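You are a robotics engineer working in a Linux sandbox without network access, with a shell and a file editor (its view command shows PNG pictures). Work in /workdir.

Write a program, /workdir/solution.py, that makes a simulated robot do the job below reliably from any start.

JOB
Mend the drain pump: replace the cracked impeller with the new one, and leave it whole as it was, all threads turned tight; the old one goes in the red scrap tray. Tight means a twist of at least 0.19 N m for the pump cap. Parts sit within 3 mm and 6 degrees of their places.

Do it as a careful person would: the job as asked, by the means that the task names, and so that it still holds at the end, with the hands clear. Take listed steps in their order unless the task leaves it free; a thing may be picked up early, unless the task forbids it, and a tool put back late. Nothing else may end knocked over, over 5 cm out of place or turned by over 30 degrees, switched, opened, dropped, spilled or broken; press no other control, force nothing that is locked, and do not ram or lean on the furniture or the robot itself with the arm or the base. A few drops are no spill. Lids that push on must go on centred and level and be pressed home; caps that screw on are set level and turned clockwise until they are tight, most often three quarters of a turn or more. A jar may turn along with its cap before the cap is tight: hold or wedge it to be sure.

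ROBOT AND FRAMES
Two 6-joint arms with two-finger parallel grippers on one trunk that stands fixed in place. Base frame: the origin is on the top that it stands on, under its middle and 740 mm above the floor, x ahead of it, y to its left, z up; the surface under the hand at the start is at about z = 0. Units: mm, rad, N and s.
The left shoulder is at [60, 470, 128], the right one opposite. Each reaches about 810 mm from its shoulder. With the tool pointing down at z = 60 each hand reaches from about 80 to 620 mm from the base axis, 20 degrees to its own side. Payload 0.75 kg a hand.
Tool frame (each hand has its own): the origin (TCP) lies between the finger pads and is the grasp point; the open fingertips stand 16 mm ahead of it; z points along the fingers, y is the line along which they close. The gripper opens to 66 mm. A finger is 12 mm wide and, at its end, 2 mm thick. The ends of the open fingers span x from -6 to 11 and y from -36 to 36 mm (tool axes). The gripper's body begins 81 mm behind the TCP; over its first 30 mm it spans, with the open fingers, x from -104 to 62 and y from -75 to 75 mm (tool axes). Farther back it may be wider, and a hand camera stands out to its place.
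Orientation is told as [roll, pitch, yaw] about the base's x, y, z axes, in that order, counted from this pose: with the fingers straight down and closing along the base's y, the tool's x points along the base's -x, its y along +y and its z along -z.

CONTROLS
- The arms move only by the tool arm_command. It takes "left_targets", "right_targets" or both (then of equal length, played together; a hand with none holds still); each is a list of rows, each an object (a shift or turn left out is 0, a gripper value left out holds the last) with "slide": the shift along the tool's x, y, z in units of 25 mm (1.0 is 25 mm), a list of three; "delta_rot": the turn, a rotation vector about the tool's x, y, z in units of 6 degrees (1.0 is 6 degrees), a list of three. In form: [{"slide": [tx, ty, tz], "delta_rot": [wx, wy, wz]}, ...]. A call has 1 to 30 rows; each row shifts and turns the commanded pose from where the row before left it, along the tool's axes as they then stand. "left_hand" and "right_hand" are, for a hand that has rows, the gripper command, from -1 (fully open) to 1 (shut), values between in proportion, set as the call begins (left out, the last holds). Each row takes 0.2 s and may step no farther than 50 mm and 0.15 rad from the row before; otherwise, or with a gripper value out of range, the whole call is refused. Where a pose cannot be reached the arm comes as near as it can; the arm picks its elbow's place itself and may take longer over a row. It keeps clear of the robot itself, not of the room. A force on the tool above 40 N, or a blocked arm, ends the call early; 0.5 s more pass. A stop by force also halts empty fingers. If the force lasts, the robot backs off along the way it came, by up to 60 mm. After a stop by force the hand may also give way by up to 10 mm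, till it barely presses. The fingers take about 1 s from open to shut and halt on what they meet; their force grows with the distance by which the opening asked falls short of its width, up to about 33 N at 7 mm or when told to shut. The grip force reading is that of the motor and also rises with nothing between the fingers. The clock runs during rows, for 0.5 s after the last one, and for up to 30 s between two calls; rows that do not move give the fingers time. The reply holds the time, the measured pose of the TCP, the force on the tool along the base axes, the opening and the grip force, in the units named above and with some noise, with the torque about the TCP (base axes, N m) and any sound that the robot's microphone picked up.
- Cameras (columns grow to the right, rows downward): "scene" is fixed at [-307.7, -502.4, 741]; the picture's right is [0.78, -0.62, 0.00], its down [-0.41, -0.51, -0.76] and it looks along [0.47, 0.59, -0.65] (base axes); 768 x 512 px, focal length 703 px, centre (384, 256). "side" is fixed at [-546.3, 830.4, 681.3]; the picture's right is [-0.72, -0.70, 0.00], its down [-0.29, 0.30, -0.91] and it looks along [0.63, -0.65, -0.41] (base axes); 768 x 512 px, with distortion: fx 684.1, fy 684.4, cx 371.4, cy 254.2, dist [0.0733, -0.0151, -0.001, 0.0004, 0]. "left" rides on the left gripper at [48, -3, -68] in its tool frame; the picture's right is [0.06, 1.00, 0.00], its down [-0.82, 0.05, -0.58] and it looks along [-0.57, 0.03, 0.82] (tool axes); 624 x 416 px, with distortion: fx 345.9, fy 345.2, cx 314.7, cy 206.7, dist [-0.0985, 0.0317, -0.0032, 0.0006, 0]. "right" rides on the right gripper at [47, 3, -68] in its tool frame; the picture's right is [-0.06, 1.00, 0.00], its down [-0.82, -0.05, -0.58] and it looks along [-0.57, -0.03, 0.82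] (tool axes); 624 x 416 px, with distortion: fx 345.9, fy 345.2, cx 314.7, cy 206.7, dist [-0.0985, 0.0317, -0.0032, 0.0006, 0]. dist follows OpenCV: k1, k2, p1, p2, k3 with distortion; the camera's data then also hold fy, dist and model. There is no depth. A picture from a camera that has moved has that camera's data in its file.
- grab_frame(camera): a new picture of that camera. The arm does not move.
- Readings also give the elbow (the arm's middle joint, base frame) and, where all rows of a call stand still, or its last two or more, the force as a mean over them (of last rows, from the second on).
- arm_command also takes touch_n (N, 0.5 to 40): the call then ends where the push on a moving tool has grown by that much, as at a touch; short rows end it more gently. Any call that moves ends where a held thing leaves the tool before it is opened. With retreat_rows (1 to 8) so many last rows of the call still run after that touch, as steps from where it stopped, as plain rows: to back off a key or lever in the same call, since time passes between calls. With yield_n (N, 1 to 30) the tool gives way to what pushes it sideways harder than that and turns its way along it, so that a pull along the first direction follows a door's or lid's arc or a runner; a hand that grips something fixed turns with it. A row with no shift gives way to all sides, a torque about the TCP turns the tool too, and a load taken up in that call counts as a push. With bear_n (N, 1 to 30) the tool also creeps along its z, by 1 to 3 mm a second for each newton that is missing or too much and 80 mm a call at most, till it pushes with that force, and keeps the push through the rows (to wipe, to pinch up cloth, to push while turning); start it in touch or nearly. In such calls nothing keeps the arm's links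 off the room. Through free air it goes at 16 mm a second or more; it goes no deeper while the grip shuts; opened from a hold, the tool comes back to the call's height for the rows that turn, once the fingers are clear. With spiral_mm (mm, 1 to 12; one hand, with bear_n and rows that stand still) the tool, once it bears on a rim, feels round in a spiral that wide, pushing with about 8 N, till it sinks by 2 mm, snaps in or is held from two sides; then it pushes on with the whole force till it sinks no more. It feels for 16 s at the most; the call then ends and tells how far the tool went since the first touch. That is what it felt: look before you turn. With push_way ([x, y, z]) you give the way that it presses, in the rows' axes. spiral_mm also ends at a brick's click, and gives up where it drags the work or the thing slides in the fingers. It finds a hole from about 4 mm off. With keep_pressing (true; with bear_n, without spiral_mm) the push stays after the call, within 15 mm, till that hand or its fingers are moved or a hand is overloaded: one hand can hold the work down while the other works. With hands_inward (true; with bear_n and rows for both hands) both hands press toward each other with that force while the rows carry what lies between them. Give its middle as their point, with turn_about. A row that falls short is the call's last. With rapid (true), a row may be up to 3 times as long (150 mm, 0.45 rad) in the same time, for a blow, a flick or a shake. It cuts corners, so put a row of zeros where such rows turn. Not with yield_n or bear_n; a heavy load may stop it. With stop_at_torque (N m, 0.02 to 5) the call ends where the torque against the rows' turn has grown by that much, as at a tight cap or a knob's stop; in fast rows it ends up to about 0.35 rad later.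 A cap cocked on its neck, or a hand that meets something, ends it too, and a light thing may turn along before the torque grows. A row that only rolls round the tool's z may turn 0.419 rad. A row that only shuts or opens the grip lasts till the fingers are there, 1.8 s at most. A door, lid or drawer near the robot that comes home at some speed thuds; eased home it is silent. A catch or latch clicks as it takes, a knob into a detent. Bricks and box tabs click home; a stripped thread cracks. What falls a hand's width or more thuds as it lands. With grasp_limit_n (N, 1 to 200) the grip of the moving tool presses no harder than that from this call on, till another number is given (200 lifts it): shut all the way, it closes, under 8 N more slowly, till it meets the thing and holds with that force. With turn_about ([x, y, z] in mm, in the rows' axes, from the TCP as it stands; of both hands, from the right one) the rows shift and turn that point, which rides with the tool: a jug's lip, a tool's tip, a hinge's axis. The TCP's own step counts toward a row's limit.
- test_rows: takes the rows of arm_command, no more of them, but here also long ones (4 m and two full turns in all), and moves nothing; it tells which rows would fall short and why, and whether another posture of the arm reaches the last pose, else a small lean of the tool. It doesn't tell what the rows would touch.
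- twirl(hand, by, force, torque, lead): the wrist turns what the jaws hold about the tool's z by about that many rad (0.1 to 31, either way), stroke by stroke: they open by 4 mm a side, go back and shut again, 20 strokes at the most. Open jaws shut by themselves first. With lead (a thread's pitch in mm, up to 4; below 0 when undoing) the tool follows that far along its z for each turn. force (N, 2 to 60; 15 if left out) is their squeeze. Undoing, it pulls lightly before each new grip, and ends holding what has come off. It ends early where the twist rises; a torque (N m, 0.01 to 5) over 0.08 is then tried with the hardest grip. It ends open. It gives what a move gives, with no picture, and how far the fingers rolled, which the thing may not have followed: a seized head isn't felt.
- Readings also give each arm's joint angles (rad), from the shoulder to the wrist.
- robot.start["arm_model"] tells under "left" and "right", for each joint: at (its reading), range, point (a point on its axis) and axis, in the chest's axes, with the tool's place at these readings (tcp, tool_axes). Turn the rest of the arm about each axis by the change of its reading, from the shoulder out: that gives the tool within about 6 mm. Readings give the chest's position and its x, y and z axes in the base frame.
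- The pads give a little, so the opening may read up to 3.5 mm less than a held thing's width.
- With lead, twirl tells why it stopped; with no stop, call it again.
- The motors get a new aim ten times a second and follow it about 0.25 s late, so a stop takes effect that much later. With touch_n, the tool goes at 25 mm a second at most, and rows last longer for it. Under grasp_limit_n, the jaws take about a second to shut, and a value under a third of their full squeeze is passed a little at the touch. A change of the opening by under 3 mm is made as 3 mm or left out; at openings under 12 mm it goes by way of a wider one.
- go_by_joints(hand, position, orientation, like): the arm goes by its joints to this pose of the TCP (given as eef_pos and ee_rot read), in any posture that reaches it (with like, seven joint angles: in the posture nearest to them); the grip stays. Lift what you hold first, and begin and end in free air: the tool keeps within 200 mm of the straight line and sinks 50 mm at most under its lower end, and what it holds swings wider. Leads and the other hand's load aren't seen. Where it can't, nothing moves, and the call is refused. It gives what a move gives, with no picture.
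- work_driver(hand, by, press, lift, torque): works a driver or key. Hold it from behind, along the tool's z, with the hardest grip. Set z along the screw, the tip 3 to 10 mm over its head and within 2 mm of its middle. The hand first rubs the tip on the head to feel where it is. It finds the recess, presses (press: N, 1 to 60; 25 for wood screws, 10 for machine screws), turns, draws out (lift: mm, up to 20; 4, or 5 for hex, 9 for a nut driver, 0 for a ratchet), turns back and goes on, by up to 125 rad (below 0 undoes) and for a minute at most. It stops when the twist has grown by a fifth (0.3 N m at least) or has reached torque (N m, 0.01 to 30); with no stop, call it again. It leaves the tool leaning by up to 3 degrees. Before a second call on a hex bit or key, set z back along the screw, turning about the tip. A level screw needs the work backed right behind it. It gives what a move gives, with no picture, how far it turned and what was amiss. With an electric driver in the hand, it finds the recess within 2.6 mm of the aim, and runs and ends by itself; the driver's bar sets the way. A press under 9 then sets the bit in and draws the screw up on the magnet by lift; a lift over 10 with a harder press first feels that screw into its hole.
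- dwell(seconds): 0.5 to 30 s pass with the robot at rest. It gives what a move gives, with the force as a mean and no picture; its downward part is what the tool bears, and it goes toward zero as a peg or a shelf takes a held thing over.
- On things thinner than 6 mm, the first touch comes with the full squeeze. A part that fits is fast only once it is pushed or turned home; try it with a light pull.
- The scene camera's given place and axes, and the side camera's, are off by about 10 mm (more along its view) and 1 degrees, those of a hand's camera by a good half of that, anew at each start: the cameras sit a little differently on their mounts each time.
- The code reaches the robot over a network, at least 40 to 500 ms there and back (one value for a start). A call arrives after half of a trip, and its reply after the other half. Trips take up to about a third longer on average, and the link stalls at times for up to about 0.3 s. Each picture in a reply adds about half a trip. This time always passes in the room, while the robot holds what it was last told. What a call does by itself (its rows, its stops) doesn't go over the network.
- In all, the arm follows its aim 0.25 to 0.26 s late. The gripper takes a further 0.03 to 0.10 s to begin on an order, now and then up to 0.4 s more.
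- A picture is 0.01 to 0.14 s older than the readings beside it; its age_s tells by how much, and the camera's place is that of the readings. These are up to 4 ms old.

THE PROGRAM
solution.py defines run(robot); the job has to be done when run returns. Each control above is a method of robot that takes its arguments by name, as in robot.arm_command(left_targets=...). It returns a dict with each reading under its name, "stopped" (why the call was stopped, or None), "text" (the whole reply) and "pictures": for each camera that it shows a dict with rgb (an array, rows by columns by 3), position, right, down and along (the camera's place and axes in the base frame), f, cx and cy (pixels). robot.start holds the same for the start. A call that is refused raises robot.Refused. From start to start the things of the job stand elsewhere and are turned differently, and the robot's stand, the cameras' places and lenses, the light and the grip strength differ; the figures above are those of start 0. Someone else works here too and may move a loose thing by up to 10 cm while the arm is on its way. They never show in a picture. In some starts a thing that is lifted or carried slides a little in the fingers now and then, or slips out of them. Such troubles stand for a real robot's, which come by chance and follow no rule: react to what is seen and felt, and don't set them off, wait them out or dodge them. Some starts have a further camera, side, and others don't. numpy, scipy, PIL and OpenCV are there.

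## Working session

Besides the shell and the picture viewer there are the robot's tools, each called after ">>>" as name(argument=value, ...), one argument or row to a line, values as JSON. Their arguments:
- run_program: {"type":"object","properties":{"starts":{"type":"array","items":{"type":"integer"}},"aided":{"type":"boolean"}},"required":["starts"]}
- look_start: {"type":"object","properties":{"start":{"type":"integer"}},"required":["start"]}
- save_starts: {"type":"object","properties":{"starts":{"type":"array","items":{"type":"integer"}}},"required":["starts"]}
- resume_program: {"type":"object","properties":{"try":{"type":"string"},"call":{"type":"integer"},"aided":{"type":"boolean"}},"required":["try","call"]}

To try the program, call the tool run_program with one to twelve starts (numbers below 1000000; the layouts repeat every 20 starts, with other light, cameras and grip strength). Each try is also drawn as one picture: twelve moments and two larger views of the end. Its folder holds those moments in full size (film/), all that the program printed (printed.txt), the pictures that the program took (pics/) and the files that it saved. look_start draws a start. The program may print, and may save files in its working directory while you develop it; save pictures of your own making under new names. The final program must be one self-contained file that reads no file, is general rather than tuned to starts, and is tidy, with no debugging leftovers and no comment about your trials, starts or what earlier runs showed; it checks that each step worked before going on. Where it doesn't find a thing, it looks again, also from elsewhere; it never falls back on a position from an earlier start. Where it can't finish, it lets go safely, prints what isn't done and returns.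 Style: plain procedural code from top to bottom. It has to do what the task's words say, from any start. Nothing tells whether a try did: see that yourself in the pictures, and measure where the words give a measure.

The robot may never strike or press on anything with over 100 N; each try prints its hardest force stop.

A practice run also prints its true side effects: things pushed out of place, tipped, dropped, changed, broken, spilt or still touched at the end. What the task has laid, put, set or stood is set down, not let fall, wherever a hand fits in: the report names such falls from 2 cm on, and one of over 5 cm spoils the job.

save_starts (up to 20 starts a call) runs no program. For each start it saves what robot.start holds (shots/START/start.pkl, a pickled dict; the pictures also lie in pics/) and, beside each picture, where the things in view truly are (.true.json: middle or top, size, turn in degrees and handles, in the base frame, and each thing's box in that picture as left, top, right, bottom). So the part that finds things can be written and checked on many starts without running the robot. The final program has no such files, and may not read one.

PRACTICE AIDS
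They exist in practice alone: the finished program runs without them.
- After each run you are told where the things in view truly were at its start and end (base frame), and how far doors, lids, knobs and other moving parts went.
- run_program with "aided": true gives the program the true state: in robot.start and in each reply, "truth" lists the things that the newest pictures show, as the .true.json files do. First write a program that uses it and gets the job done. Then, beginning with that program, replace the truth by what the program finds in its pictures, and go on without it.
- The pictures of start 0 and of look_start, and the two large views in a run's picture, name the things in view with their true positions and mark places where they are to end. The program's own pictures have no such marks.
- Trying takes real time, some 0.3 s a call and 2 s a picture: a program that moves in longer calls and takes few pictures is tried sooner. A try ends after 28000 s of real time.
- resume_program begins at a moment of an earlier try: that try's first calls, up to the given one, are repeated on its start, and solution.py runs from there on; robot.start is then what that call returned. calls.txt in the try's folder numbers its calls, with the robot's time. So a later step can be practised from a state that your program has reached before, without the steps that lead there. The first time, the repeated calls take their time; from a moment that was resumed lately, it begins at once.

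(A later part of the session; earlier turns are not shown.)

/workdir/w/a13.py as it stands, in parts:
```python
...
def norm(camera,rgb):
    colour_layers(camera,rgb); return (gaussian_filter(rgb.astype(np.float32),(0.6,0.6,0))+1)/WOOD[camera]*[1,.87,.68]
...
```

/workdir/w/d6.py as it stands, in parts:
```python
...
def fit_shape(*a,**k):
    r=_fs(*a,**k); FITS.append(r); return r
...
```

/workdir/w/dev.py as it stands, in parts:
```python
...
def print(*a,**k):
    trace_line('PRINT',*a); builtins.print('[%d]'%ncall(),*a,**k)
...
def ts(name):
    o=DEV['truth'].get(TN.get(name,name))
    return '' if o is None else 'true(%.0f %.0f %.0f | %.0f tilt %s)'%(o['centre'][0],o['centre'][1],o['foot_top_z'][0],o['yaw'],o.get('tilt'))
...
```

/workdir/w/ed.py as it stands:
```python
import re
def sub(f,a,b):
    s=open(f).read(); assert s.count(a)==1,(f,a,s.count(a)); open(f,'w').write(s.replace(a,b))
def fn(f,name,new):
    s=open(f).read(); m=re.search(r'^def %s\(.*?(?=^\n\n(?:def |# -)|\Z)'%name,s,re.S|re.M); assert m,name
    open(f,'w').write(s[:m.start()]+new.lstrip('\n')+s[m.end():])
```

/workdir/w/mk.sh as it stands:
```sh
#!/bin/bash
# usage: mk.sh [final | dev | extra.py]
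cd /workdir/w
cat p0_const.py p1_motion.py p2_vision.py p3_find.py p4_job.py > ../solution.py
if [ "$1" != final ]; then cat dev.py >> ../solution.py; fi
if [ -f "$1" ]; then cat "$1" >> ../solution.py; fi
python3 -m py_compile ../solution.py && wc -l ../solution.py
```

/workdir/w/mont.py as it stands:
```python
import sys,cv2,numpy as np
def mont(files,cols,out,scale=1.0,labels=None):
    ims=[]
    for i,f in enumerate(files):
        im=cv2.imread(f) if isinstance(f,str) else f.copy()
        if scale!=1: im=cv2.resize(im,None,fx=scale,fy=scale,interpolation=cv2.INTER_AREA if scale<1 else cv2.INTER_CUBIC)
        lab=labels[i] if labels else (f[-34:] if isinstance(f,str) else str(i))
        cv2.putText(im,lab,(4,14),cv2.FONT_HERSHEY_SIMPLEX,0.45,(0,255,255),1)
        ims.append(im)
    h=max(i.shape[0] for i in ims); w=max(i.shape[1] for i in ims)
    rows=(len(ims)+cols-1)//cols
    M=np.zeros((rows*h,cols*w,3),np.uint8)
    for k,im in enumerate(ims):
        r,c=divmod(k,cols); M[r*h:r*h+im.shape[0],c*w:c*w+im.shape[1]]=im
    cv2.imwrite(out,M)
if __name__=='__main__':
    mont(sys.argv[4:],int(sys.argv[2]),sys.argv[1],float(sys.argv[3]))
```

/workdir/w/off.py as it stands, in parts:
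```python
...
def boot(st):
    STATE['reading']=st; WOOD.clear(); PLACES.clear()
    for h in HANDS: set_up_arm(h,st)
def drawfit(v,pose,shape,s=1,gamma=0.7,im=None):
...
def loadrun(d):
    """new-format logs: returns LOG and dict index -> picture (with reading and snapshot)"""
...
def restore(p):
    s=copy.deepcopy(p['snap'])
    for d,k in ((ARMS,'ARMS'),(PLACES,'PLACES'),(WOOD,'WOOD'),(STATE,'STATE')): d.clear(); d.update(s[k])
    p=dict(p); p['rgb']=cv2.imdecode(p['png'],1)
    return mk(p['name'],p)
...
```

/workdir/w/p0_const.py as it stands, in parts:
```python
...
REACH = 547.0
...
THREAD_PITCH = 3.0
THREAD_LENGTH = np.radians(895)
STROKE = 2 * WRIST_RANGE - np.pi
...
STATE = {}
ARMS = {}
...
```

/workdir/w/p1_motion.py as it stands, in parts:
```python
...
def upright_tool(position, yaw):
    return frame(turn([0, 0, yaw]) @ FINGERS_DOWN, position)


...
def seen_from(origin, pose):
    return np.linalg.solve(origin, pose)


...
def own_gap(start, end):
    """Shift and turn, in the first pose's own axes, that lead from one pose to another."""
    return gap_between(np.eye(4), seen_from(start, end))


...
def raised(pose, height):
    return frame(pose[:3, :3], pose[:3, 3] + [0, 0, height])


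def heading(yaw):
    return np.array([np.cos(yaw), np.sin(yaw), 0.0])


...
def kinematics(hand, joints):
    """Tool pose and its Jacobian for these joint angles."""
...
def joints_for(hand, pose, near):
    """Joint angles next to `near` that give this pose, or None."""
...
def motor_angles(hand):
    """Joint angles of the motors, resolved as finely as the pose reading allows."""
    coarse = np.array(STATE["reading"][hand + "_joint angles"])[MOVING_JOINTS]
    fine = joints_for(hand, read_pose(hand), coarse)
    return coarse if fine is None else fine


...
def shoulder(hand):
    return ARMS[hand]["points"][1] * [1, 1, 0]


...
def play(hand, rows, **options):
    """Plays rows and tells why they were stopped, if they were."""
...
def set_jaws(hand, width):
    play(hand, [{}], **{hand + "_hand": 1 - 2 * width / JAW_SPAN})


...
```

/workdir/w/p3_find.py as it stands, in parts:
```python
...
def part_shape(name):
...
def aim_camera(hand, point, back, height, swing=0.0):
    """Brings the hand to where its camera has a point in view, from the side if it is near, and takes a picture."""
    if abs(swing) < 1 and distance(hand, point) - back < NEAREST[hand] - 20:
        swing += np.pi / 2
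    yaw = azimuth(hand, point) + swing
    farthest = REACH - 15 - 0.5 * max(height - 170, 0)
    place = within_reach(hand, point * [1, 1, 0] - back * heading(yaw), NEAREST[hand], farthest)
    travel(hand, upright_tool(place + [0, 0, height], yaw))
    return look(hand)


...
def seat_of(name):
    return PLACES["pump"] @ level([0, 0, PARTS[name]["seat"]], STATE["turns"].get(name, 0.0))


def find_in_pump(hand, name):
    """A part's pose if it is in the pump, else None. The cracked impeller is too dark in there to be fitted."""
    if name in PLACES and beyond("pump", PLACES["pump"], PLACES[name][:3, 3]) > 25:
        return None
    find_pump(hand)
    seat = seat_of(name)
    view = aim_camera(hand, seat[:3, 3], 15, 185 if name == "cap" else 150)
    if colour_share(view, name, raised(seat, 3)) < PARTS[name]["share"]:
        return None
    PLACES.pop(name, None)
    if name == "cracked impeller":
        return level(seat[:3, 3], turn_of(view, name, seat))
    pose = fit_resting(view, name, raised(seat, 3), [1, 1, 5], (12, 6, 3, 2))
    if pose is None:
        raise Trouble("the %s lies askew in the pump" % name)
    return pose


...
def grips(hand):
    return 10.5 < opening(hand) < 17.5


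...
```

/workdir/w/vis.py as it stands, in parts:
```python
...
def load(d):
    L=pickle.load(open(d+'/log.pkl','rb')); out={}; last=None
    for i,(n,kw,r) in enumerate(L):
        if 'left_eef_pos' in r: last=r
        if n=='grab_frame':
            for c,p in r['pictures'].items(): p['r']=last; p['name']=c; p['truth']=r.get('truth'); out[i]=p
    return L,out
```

```bash
cd /workdir; grep -E "\[(2[3-9][0-9]|3[0-2][0-9]) t=" runs/029_start38/trace.txt | grep -v find_pump | cut -c1-200; cat > w/d9.py <<'EOF'
exec(open('w/off.py').read())
L,P=loadrun('runs/029_start38')
ims=[]
for i in [266]+[k for k in P if 266<k<330 and P[k]['r']['left_eef_pos'][2]<160 and P[k]['r']['left_opening']>60][:3]:
    v=restore(P[i]); g=raised(seat_of('new impeller'),3)
    seen,_,c=fit_shape(v,seen_from(v['pose'],g),part_shape('new impeller'),[1,1,5,.005,.005,.001],(12,6,3,2)); print(i,c.tolist(),own_gap(g,v['pose']@seen)*D)
    ims.append(drawfit(v,seen,part_shape('new impeller'),s=3,gamma=1)[150:750,560:1330])
while len(ims)<4: ims.append(ims[0]*0)
cv2.imwrite('w/m1.png',np.vstack([np.hstack(ims[:2]),np.hstack(ims[2:4])]))
EOF
python3 w/d9.py
```

```text
  [233 t=395] find_outside['left', 'new impeller'] (218.5 191.6 4.2 | 16.9 tilt 0.0)true(215 183 4 | -75 tilt 0)
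  [233 t=395] > pick_up['left', 'new impeller']
    [239 t=404] take_hold['left', 'new impeller'] tool(218.6 190.2 38.0 | -73.3 tilt 0.2) F=[2.0, -3.6, 0.4] T=[-0.24, -0.07, 0.04] op=13.4 tcp in part [-0.11 -1.38 33.75] tilt [0.17 0.17]
    [241 t=408] measure_hold['left'] tcp in part [ 0.19 -2.03 33.2 ] tilt [0.26 0.03] held(216.4 194.5 147.7 | 16.7 tilt 0.3)true(212 186 147 | -76 tilt 1)
  [241 t=408] > insert['left', 10.0]
    [245 t=413] measure_hold['left'] tcp in part [ 0.2  -2.21 33.25] tilt [ 0.45 -0.02] held(215.7 0.5 122.3 | 45.3 tilt 0.3)true(207 -8 121 | -47 tilt 1)
    [257 t=429] ease_down['left'] left 1.8 tool(216.9 -3.4 95.1 | -44.7 tilt 0.6) F=[-0.6, -0.9, 2.9] T=[0.16, 0.02, -0.01] op=13.4 held(215.0 -2.0 61.8 | 45.4 tilt 0.2)
    [258 t=431] press['left', 10.0] tool(216.5 -3.9 94.1 | -44.8 tilt 0.5) F=[-1.3, 2.6, 11.5] T=[0.25, -0.04, -0.03] op=13.4 held(214.6 -2.6 60.8 | 45.4 tilt 0.4)
  [266 t=442] fit_part['new impeller'] NONE
  [266 t=442] fit_leaning['new impeller'] LEANING (215.7 -2.2 62.8 | -52.0 tilt 6.6)true(207 -11 60 | -47 tilt 0)
  [266 t=442] find_in_pump['left', 'new impeller'] (215.7 -2.2 62.8 | -52.0 tilt 6.6)true(207 -11 60 | -47 tilt 0)
  [269 t=447] find_room['left', 'new impeller'] [225.32 178.31   0.  ]
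  [275 t=453] find_in_pump['left', 'new impeller'] (215.6 -2.7 59.5 | 134.6 tilt 0.0)true(207 -11 60 | -47 tilt 0)
  [275 t=453] > pick_up['left', 'new impeller']
    [280 t=462] take_hold['left', 'new impeller'] tool(217.3 -4.7 91.6 | -45.2 tilt 0.1) F=[1.7, -3.2, 6.6] T=[0.25, -0.01, -0.07] op=13.4 tcp in part [-2.64 -0.05 32.12] tilt [ 0.01 -0.07]
    [282 t=465] measure_hold['left'] tcp in part [-3.45 -0.07 30.57] tilt [ 0.27 -0.1 ] held(214.2 -2.3 152.0 | 134.6 tilt 0.5)true(205 -11 151 | -47 tilt 0)
  [282 t=465] > set_down['left']
    [286 t=474] press['left', 3.0] tool(228.0 172.5 38.9 | -60.4 tilt 0.2) F=[1.4, -1.3, 3.5] T=[0.19, 0.09, -0.03] op=13.4 held(226.2 175.4 8.3 | 119.4 tilt 0.1)
  [288 t=479] is_seated['left', 'new impeller'] False true(222 167 4 | -62 tilt 0)
  [296 t=488] find_outside['left', 'new impeller'] (226.4 175.2 4.4 | 30.1 tilt 0.0)true(222 167 4 | -62 tilt 0)
  [296 t=488] > pick_up['left', 'new impeller']
    [303 t=497] take_hold['left', 'new impeller'] tool(226.4 173.4 36.1 | -60.3 tilt 0.2) F=[0.6, -1.2, 4.9] T=[0.07, 0.18, -0.01] op=13.4 tcp in part [ 0.07 -1.6  31.63] tilt [ 0.15 -0.15]
    [305 t=501] measure_hold['left'] tcp in part [ 0.04 -2.14 31.41] tilt [ 0.22 -0.15] held(224.4 178.4 152.1 | 30.5 tilt 0.2)true(220 169 151 | -62 tilt 0)
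  [305 t=501] > insert['left', 10.0]
    [309 t=506] measure_hold['left'] tcp in part [ 0.08 -2.13 31.44] tilt [ 0.23 -0.24] held(215.5 -1.3 121.9 | 45.7 tilt 0.3)true(207 -10 120 | -46 tilt 0)
    [318 t=518] ease_down['left'] left 1.2 tool(216.4 -3.2 92.6 | -44.5 tilt 0.1) F=[1.8, -8.7, 9.1] T=[0.31, 0.23, -0.06] op=13.4 held(215.0 -1.7 61.2 | 45.8 tilt 0.2)
    [319 t=520] press['left', 10.0] tool(216.4 -3.2 92.6 | -44.4 tilt 0.4) F=[0.8, -4.2, 12.1] T=[0.33, 0.16, -0.04] op=13.4 held(215.1 -2.0 61.2 | 46.0 tilt 0.6)
  [327 t=531] find_in_pump['left', 'new impeller'] (215.4 -2.3 59.8 | 135.2 tilt 0.0)true(207 -10 60 | -46 tilt 0)
  [327 t=531] is_seated['left', 'new impeller'] True true(207 -10 60 | -46 tilt 0)
[328 t=533] > put_strainer_in[]
  [328 t=533] find_in_pump['left', 'strainer'] Nonetrue(262 247 4 | -17 tilt 0)
  [328 t=533] is_seated['left', 'strainer'] False true(262 247 4 | -17 tilt 0)
266 [[32, 60], [0, 60]] [-0.52  0.51 -2.06 -0.01  0.    0.  ]
275 [[45, 60], [0, 60]] [-0.61  0.17 -3.49 -0.01 -0.01  0.  ]
296 [[0, 17], [0, 17]] [-0.  0.  0.  0.  0.  0.]
327 [[45, 60], [0, 60]] [-0.56  0.24 -3.15 -0.01 -0.01  0.  ]
```

View /workdir/w/m1.png

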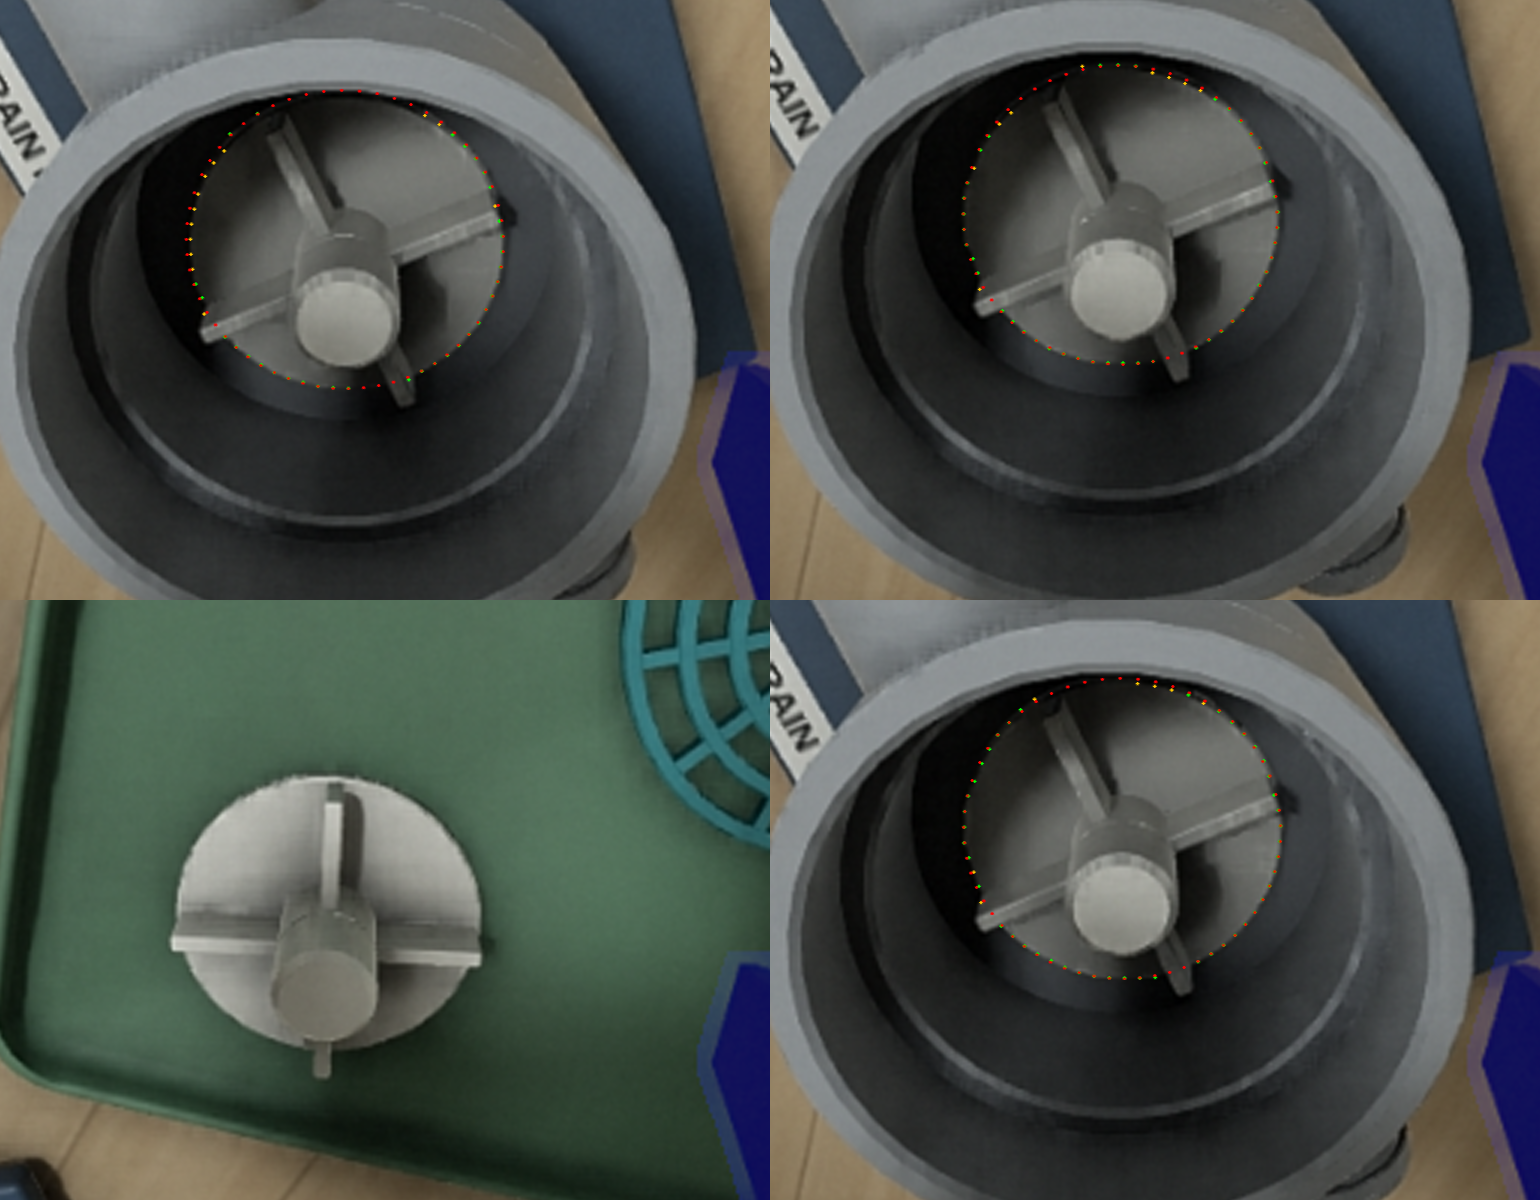

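```bash
cd /workdir; cat > w/d14.py <<'EOF'
exec(open('w/off.py').read())
st=pickle.load(open('shots/0/start.pkl','rb')); boot(st); h='left'
for z in (40,100,150,165,185,190,200,240,260,270):
    j=motor_angles(h); best=None
    for r in np.arange(350,640,1.0):
        j2=joints_for(h,upright_tool(shoulder(h)+r*heading(-1.0)+[0,0,z],-1.0),j)
        if j2 is None: break
        j=j2; best=r
    print(z,best,'used now',REACH-15-0.5*max(z-170,0),j)
EOF
python3 w/d14.py
```

```text
40 595.0 used now 532.0 [ 1.    1.16  0.26  0.    1.73 -0.  ]
100 580.0 used now 532.0 [ 1.    1.04  0.3   0.    1.81 -0.  ]
150 563.0 used now 532.0 [ 1.    0.96  0.28  0.    1.9  -0.  ]
165 557.0 used now 532.0 [ 1.    0.93  0.27  0.    1.93 -0.  ]
185 548.0 used now 524.5 [ 1.    0.9   0.28  0.    1.97 -0.  ]
190 546.0 used now 522.0 [ 1.    0.9   0.24  0.    1.99 -0.  ]
200 541.0 used now 517.0 [ 1.    0.88  0.25  0.    2.01 -0.  ]
240 519.0 used now 497.0 [ 1.    0.81  0.25  0.    2.08 -0.  ]
260 506.0 used now 487.0 [ 1.    0.75  0.29  0.    2.11 -0.  ]
270 500.0 used now 482.0 [ 1.    0.77  0.21  0.    2.16 -0.  ]
```

```bash
cd /workdir/w; python3 - <<'EOF'
from ed import *
sub('p3_find.py','farthest = REACH - 15 - 0.5 * max(height - 170, 0)','farthest = REACH - 0.55 * max(height - 150, 0)')
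sub('p3_find.py','view = aim_camera(hand, seat[:3, 3], 15, 185 if name == "cap" else 150)','view = aim_camera(hand, seat[:3, 3], 6, 185 if name == "cap" else 150)')
sub('p0_const.py','np.radians(895)','np.radians(900)')
EOF
cat > x5.py <<'EOF'

# practice only: lets parts go at random points of a carry, to see how they land and how the program recovers
DROPPED={}; RNG=[]
_follow=follow
def follow(hand,path,**options):
    name=ARMS[hand]['holds']
    if not RNG: RNG.append(np.random.default_rng(int(abs(STATE['reading']['left_eef_pos'][0]+STATE['reading']['left_wrist_force'][0])*1000)))
    if name and grips(hand) and len(path)>5 and not options and name not in DROPPED:
        a,b=(kinematics(hand,j)[0][:3,3] for j in (path[0],path[-1]))
        if np.linalg.norm((a-b)[:2])>60 and RNG[0].random()<0.6:
            DROPPED[name]=1; k=int(RNG[0].integers(2,len(path)-1))
            _follow(hand,path[:k]); _follow(hand,path[k-1:k+3],**{hand+'_hand':1-2*22/66}); play(hand,[{}]*4)
            for c in STATE['fixed cameras']+[hand]: STATE['robot'].grab_frame(camera=c)
            print('DROP',name,'at',kinematics(hand,path[k-1])[0][:3,3].round(),ts(name),'pump',ts('pump'))
            set_jaws(hand,0)
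            return 'the held thing left the tool (practice)'
    return _follow(hand,path,**options)
EOF
./mk.sh x5.py
```

```text
1426 ../solution.py
```

>>> run_program(
  starts=[21,23,27,28,30,31,33,34],
  aided=true,
)

```text
start 21: the program ran to its end; ended at 1066 s after 642 calls; force stops 0; side effects: pump worn was dropped, not set down; picture: runs/030_start21/film.png
truly, at the start (base frame, mm): drain pump middle [309.0, 20.0, 54.0], turned -109.0 degrees; new impeller middle [209.0, 259.0, 17.0], turned -77.0 degrees; pump cap middle [309.0, 20.0, 115.0], turned -109.0 degrees; pump scrap top [269.0, -226.0, 4.0], turned -80.0 degrees; pump leaflet middle [530.0, 65.0, 133.0], turned -85.0 degrees; green spares tray middle [240.0, 312.0, 6.0], turned -77.0 degrees; red scrap tray middle [269.0, -226.0, 6.0], turned -80.0 degrees
truly, at the end (base frame, mm): drain pump middle [309.0, 20.0, 54.0], turned -109.0 degrees; new impeller middle [209.0, 259.0, 17.0], turned -77.0 degrees; coin strainer middle [129.0, 159.0, 9.0], turned -136.0 degrees; pump cap middle [243.0, 94.0, 24.0], turned 109.0 degrees; cracked impeller middle [260.0, -150.0, 17.0], turned 89.0 degrees; pump scrap top [269.0, -226.0, 4.0], turned -80.0 degrees; red scrap tray middle [269.0, -226.0, 6.0], turned -80.0 degrees; green spares tray middle [240.0, 312.0, 6.0], turned -77.0 degrees; pump leaflet middle [530.0, 65.0, 133.0], turned -85.0 degrees; blue tape gun middle [61.0, 744.0, 29.0], turned 10.0 degrees
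[153] DROP cap at [242.  97. 182.] true(243 94 -5 | 109 tilt 12) pump true(309 20 0 | -109 tilt 0)
[154] take cap off: the left arm was stopped: the held thing left the tool (practice)
[256] DROP cracked impeller at [ 238. -154.  182.] true(260 -150 -18 | 89 tilt 128) pump true(309 20 0 | -109 tilt 0)
[257] scrap old impeller: the right arm was stopped: the held thing left the tool (practice)
[356] scrap old impeller: the cracked impeller was not found
[451] scrap old impeller: the cracked impeller was not found
[546] scrap old impeller: the cracked impeller was not found
[641] scrap old impeller: the cracked impeller was not found
[642] Not done: scrap old impeller, put impeller in, put strainer in, screw cap on, tidy up

start 23: the program ran to its end; ended at 420 s after 303 calls; force stops 0; side effects: none; picture: runs/030_start23/film.png
truly, at the start (base frame, mm): drain pump middle [156.0, 1.0, 54.0], turned -70.0 degrees; new impeller middle [215.0, 205.0, 17.0], turned -80.0 degrees; pump cap middle [156.0, 1.0, 115.0], turned -70.0 degrees; pump scrap top [260.0, -231.0, 4.0], turned -93.0 degrees; pump leaflet middle [506.0, 64.0, 133.0], turned -81.0 degrees; red scrap tray middle [260.0, -231.0, 6.0], turned -93.0 degrees; green spares tray middle [249.0, 257.0, 6.0], turned -80.0 degrees
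truly, at the end (base frame, mm): drain pump middle [156.0, 1.0, 54.0], turned -70.0 degrees; new impeller middle [182.0, 190.0, 18.0], turned 143.0 degrees; coin strainer middle [293.0, 38.0, 9.0], turned 131.0 degrees; pump cap middle [119.0, 128.0, 17.0], turned 124.0 degrees; cracked impeller middle [258.0, -230.0, 17.0], turned -131.0 degrees; pump scrap top [260.0, -231.0, 4.0], turned -93.0 degrees; red scrap tray middle [260.0, -231.0, 6.0], turned -93.0 degrees; green spares tray middle [249.0, 257.0, 6.0], turned -80.0 degrees; pump leaflet middle [506.0, 64.0, 133.0], turned -81.0 degrees
[149] DROP cap at [118. 127. 187.] true(120 128 0 | 124 tilt 0) pump true(156 1 0 | -70 tilt 0)
[150] take cap off: the left arm was stopped: the held thing left the tool (practice)
[186] DROP strainer at [138.  54. 186.] true(293 38 0 | 131 tilt 180) pump true(156 1 0 | -70 tilt 0)
[187] take strainer out: the left arm was stopped: the held thing left the tool (practice)
[273] DROP new impeller at [189. 127. 185.] true(182 190 -14 | 143 tilt 136) pump true(156 1 0 | -70 tilt 0)
[274] put impeller in: the left arm was stopped: the held thing left the tool (practice)
[281] put impeller in: the new impeller lies askew in the pump
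[288] put impeller in: the new impeller lies askew in the pump
[295] put impeller in: the new impeller lies askew in the pump
[302] put impeller in: the new impeller lies askew in the pump
[303] Not done: put impeller in, put strainer in, screw cap on, tidy up

start 27: the program ran to its end; ended at 821 s after 592 calls; force stops 0; side effects: none; picture: runs/030_start27/film.png
truly, at the start (base frame, mm): drain pump middle [316.0, 45.0, 54.0], turned -64.0 degrees; new impeller middle [209.0, 229.0, 17.0], turned -82.0 degrees; pump cap middle [316.0, 45.0, 115.0], turned -64.0 degrees; pump scrap top [311.0, -183.0, 4.0], turned -86.0 degrees; pump leaflet middle [530.0, -63.0, 133.0], turned -88.0 degrees; red scrap tray middle [311.0, -183.0, 6.0], turned -86.0 degrees; green spares tray middle [244.0, 279.0, 6.0], turned -82.0 degrees
truly, at the end (base frame, mm): drain pump middle [316.0, 45.0, 54.0], turned -64.0 degrees; new impeller middle [315.0, 45.0, 73.0], turned -67.0 degrees; coin strainer middle [316.0, 44.0, 97.0], turned -31.0 degrees; pump cap middle [316.0, 45.0, 115.0], turned -64.0 degrees; cracked impeller middle [311.0, -182.0, 17.0], turned -132.0 degrees; pump scrap top [311.0, -183.0, 4.0], turned -86.0 degrees; green spares tray middle [244.0, 279.0, 6.0], turned -82.0 degrees; red scrap tray middle [311.0, -183.0, 6.0], turned -86.0 degrees; blue tape gun middle [61.0, 744.0, 29.0], turned 10.0 degrees; pump leaflet middle [530.0, -63.0, 133.0], turned -88.0 degrees
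[150] DROP cap at [278. 239. 180.] true(270 243 3 | 158 tilt 1) pump true(316 45 0 | -64 tilt 0)
[151] take cap off: the left arm was stopped: the held thing left the tool (practice)
[207] DROP cracked impeller at [234.  34. 181.] true(201 21 0 | -91 tilt 0) pump true(316 45 0 | -64 tilt 0)
[208] scrap old impeller: the left arm was stopped: the held thing left the tool (practice)
[349] DROP strainer at [275. 155. 181.] true(274 153 -3 | -56 tilt 12) pump true(316 45 0 | -64 tilt 0)
[350] put strainer in: the left arm was stopped: the held thing left the tool (practice)
[401] put strainer in: the fingers missed the strainer
[592] The pump is mended.

start 28: the program ran to its end; ended at 521 s after 296 calls; force stops 0; side effects: pump worn was dropped, not set down; picture: runs/030_start28/film.png
truly, at the start (base frame, mm): drain pump middle [284.0, -7.0, 54.0], turned -116.0 degrees; new impeller middle [243.0, 195.0, 17.0], turned -88.0 degrees; pump cap middle [284.0, -7.0, 115.0], turned -116.0 degrees; pump scrap top [369.0, -286.0, 4.0], turned -102.0 degrees; red scrap tray middle [369.0, -286.0, 6.0], turned -102.0 degrees; green spares tray middle [283.0, 242.0, 6.0], turned -88.0 degrees; pump leaflet middle [551.0, 89.0, 133.0], turned -95.0 degrees
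truly, at the end (base frame, mm): drain pump middle [284.0, -7.0, 54.0], turned -116.0 degrees; new impeller middle [268.0, 73.0, 24.0], turned 32.0 degrees; coin strainer middle [298.0, 252.0, 13.0], turned -98.0 degrees; pump cap middle [128.0, 177.0, 17.0], turned 106.0 degrees; cracked impeller middle [344.0, -209.0, 17.0], turned -153.0 degrees; pump scrap top [369.0, -286.0, 4.0], turned -102.0 degrees; red scrap tray middle [369.0, -286.0, 6.0], turned -102.0 degrees; pump leaflet middle [551.0, 89.0, 133.0], turned -95.0 degrees; green spares tray middle [283.0, 242.0, 6.0], turned -88.0 degrees
[224] DROP cracked impeller at [ 343. -201.  186.] true(344 -209 4 | -153 tilt 0) pump true(284 -7 0 | -116 tilt 0)
[225] scrap old impeller: the right arm was stopped: the held thing left the tool (practice)
[257] DROP new impeller at [275.  60. 187.] true(268 73 -11 | 32 tilt 128) pump true(284 -7 0 | -116 tilt 0)
[258] put impeller in: the left arm was stopped: the held thing left the tool (practice)
[265] put impeller in: the new impeller lies askew in the pump
[272] put impeller in: the new impeller lies askew in the pump
[279] put impeller in: the new impeller lies askew in the pump
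[295] put impeller in: the new impeller lies askew in the pump
[296] Not done: put impeller in, put strainer in, screw cap on, tidy up

start 30: the program ran to its end; ended at 761 s after 493 calls; force stops 0; side effects: none; picture: runs/030_start30/film.png
truly, at the start (base frame, mm): drain pump middle [245.0, 39.0, 54.0], turned -122.0 degrees; new impeller middle [198.0, 253.0, 17.0], turned -92.0 degrees; pump cap middle [245.0, 39.0, 115.0], turned -122.0 degrees; pump scrap top [266.0, -224.0, 4.0], turned -72.0 degrees; pump leaflet middle [524.0, -64.0, 133.0], turned -86.0 degrees; green spares tray middle [241.0, 296.0, 6.0], turned -92.0 degrees; red scrap tray middle [266.0, -224.0, 6.0], turned -72.0 degrees
truly, at the end (base frame, mm): drain pump middle [245.0, 38.0, 54.0], turned -122.0 degrees; coin strainer middle [245.0, 38.0, 97.0], turned -123.0 degrees; pump cap middle [245.0, 38.0, 115.0], turned -122.0 degrees; cracked impeller middle [263.0, -223.0, 17.0], turned -132.0 degrees; pump scrap top [266.0, -224.0, 4.0], turned -72.0 degrees; green spares tray middle [241.0, 296.0, 6.0], turned -92.0 degrees; red scrap tray middle [266.0, -224.0, 6.0], turned -72.0 degrees; blue tape gun middle [61.0, 744.0, 29.0], turned 10.0 degrees; pump leaflet middle [524.0, -64.0, 133.0], turned -86.0 degrees
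[173] DROP strainer at [162. 104. 184.] true(168 106 0 | -130 tilt 0) pump true(245 38 0 | -122 tilt 0)
[174] take strainer out: the left arm was stopped: the held thing left the tool (practice)
[346] DROP cap at [251. 298. 184.] true(275 300 4 | 129 tilt 0) pump true(245 38 0 | -122 tilt 0)
[347] screw cap on: the left arm was stopped: the held thing left the tool (practice)
[493] The pump is mended.

start 31: the program ran to its end; ended at 551 s after 369 calls; force stops 0; side effects: none; picture: runs/030_start31/film.png
truly, at the start (base frame, mm): drain pump middle [247.0, 6.0, 54.0], turned -147.0 degrees; new impeller middle [229.0, 235.0, 17.0], turned -102.0 degrees; pump cap middle [247.0, 6.0, 115.0], turned -147.0 degrees; pump scrap top [306.0, -264.0, 4.0], turned -76.0 degrees; red scrap tray middle [306.0, -264.0, 6.0], turned -76.0 degrees; pump leaflet middle [555.0, -104.0, 133.0], turned -89.0 degrees; green spares tray middle [280.0, 270.0, 6.0], turned -102.0 degrees
truly, at the end (base frame, mm): drain pump middle [248.0, 6.0, 54.0], turned -147.0 degrees; new impeller middle [262.0, 128.0, 13.0], turned -42.0 degrees; coin strainer middle [179.0, 145.0, 17.0], turned -178.0 degrees; pump cap middle [190.0, 82.0, 23.0], turned 131.0 degrees; cracked impeller middle [305.0, -267.0, 17.0], turned -142.0 degrees; pump scrap top [306.0, -264.0, 4.0], turned -76.0 degrees; red scrap tray middle [306.0, -264.0, 6.0], turned -76.0 degrees; green spares tray middle [280.0, 270.0, 6.0], turned -102.0 degrees; pump leaflet middle [555.0, -104.0, 133.0], turned -89.0 degrees
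[148] DROP cap at [186.  65. 179.] true(190 82 -2 | 131 tilt 10) pump true(248 6 0 | -147 tilt 0)
[149] take cap off: the left arm was stopped: the held thing left the tool (practice)
[181] DROP strainer at [184.  70. 183.] true(212 140 -2 | 171 tilt 18) pump true(248 6 0 | -147 tilt 0)
[182] take strainer out: the left arm was stopped: the held thing left the tool (practice)
[265] DROP new impeller at [225. 201. 182.] true(262 128 -22 | -42 tilt 128) pump true(248 6 0 | -147 tilt 0)
[266] put impeller in: the left arm was stopped: the held thing left the tool (practice)
[347] put impeller in: the new impeller was not found
[354] put impeller in: the new impeller lies askew in the pump
[361] put impeller in: the new impeller lies askew in the pump
[368] put impeller in: the new impeller lies askew in the pump
[369] Not done: put impeller in, put strainer in, screw cap on, tidy up

start 33: the program ran to its end; ended at 525 s after 322 calls; force stops 0; side effects: none; picture: runs/030_start33/film.png
truly, at the start (base frame, mm): drain pump middle [302.0, 57.0, 54.0], turned -101.0 degrees; new impeller middle [299.0, 258.0, 17.0], turned -77.0 degrees; pump cap middle [302.0, 57.0, 115.0], turned -101.0 degrees; pump scrap top [340.0, -225.0, 4.0], turned -74.0 degrees; green spares tray middle [330.0, 312.0, 6.0], turned -77.0 degrees; red scrap tray middle [340.0, -225.0, 6.0], turned -74.0 degrees; pump leaflet middle [631.0, 113.0, 133.0], turned -89.0 degrees
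truly, at the end (base frame, mm): drain pump middle [302.0, 57.0, 54.0], turned -101.0 degrees; new impeller middle [299.0, 258.0, 17.0], turned -77.0 degrees; coin strainer middle [112.0, 113.0, 9.0], turned -174.0 degrees; pump cap middle [233.0, 137.0, 23.0], turned 117.0 degrees; cracked impeller middle [314.0, 54.0, 74.0], turned -71.0 degrees; pump scrap top [340.0, -225.0, 4.0], turned -74.0 degrees; green spares tray middle [330.0, 312.0, 6.0], turned -77.0 degrees; red scrap tray middle [340.0, -225.0, 6.0], turned -74.0 degrees; pump leaflet middle [631.0, 113.0, 133.0], turned -89.0 degrees
[145] DROP cap at [226. 138. 186.] true(233 137 -5 | 117 tilt 11) pump true(302 57 0 | -101 tilt 0)
[146] take cap off: the left arm was stopped: the held thing left the tool (practice)
[181] DROP strainer at [259.  91. 184.] true(112 113 0 | -174 tilt 180) pump true(302 57 0 | -101 tilt 0)
[182] take strainer out: the left arm was stopped: the held thing left the tool (practice)
[216] DROP cracked impeller at [275.  53. 184.] true(314 56 39 | -77 tilt 130) pump true(302 57 0 | -101 tilt 0)
[217] scrap old impeller: the left arm was stopped: the held thing left the tool (practice)
[276] scrap old impeller: the cracked impeller was not found
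[290] scrap old impeller: the left hand met something on its way down
[305] scrap old impeller: the left hand met something on its way down
[320] scrap old impeller: the left hand met something on its way down
[322] Not done: scrap old impeller, put impeller in, put strainer in, screw cap on, tidy up

start 34: the program ran to its end; ended at 482 s after 312 calls; force stops 0; side effects: none; picture: runs/030_start34/film.png
truly, at the start (base frame, mm): drain pump middle [211.0, 38.0, 54.0], turned -55.0 degrees; new impeller middle [192.0, 230.0, 17.0], turned -90.0 degrees; pump cap middle [211.0, 38.0, 115.0], turned -55.0 degrees; pump scrap top [300.0, -208.0, 4.0], turned -90.0 degrees; pump leaflet middle [516.0, 5.0, 133.0], turned -86.0 degrees; red scrap tray middle [300.0, -208.0, 6.0], turned -90.0 degrees; green spares tray middle [234.0, 275.0, 6.0], turned -90.0 degrees
truly, at the end (base frame, mm): drain pump middle [211.0, 38.0, 54.0], turned -55.0 degrees; new impeller middle [206.0, 239.0, 17.0], turned -82.0 degrees; coin strainer middle [106.0, 139.0, 9.0], turned -48.0 degrees; pump cap middle [260.0, 247.0, 27.0], turned 163.0 degrees; cracked impeller middle [298.0, -210.0, 17.0], turned -41.0 degrees; pump scrap top [300.0, -208.0, 4.0], turned -90.0 degrees; green spares tray middle [234.0, 275.0, 6.0], turned -90.0 degrees; red scrap tray middle [300.0, -208.0, 6.0], turned -90.0 degrees; pump leaflet middle [516.0, 5.0, 133.0], turned -86.0 degrees
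[142] DROP cap at [234. 194. 185.] true(239 242 0 | 168 tilt 10) pump true(211 38 0 | -55 tilt 0)
[143] take cap off: the left arm was stopped: the held thing left the tool (practice)
[174] take strainer out: the left arm was stopped: stopped in row 4 (left hand): the held thing left the tool; the commanded pose is now the measured one
[250] put impeller in: the left hand met something on its way down
[265] put impeller in: the left hand met something on its way down
[280] put impeller in: the left hand met something on its way down
[295] put impeller in: the left hand met something on its way down
[310] put impeller in: the left hand met something on its way down
[312] Not done: put impeller in, put strainer in, screw cap on, tidy up
```

```bash
cd /workdir/w; ls; wc -l p*.py dev.py; cat mk.sh
```

```text
a1.py
a10.py
a11.py
a12.py
a13.py
a14.py
a15.py
a2.py
a3.py
a4.py
a5.py
a6.py
a7.py
a8.py
a9.py
b1.py
b2.py
b3.py
b4.py
b5.py
b6.py
b7.py
b8.py
c1.py
c2.py
c3.py
c4.py
c5.py
cal0.pkl
d1.py
d10.py
d11.py
d12.py
d13.py
d14.py
d2.py
d3.py
d4.py
d5.py
d6.py
d7.py
d8.py
d9.py
dev.py
e1.py
e10.py
e2.py
e3.py
e4.py
e5.py
e6.py
e7.py
e8.py
e9.py
ed.py
fing.pkl
fit12.pkl
fit12b.pkl
kin.py
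m1.png
m2.png
mk.sh
mont.py
off.py
old
p0_const.py
p1_motion.py
p2_vision.py
p3_find.py
p4_job.py
pics.py
show.py
sum.sh
txt.py
vis.py
x1.py
x2.py
x3.py
x4.py
x5.py
xlib.py
   55 p0_const.py
  269 p1_motion.py
  208 p2_vision.py
  362 p3_find.py
  410 p4_job.py
    8 pics.py
  105 dev.py
 1417 total
#!/bin/bash
# usage: mk.sh [final | dev | extra.py]
cd /workdir/w
cat p0_const.py p1_motion.py p2_vision.py p3_find.py p4_job.py > ../solution.py
if [ "$1" != final ]; then cat dev.py >> ../solution.py; fi
if [ -f "$1" ]; then cat "$1" >> ../solution.py; fi
python3 -m py_compile ../solution.py && wc -l ../solution.py
```

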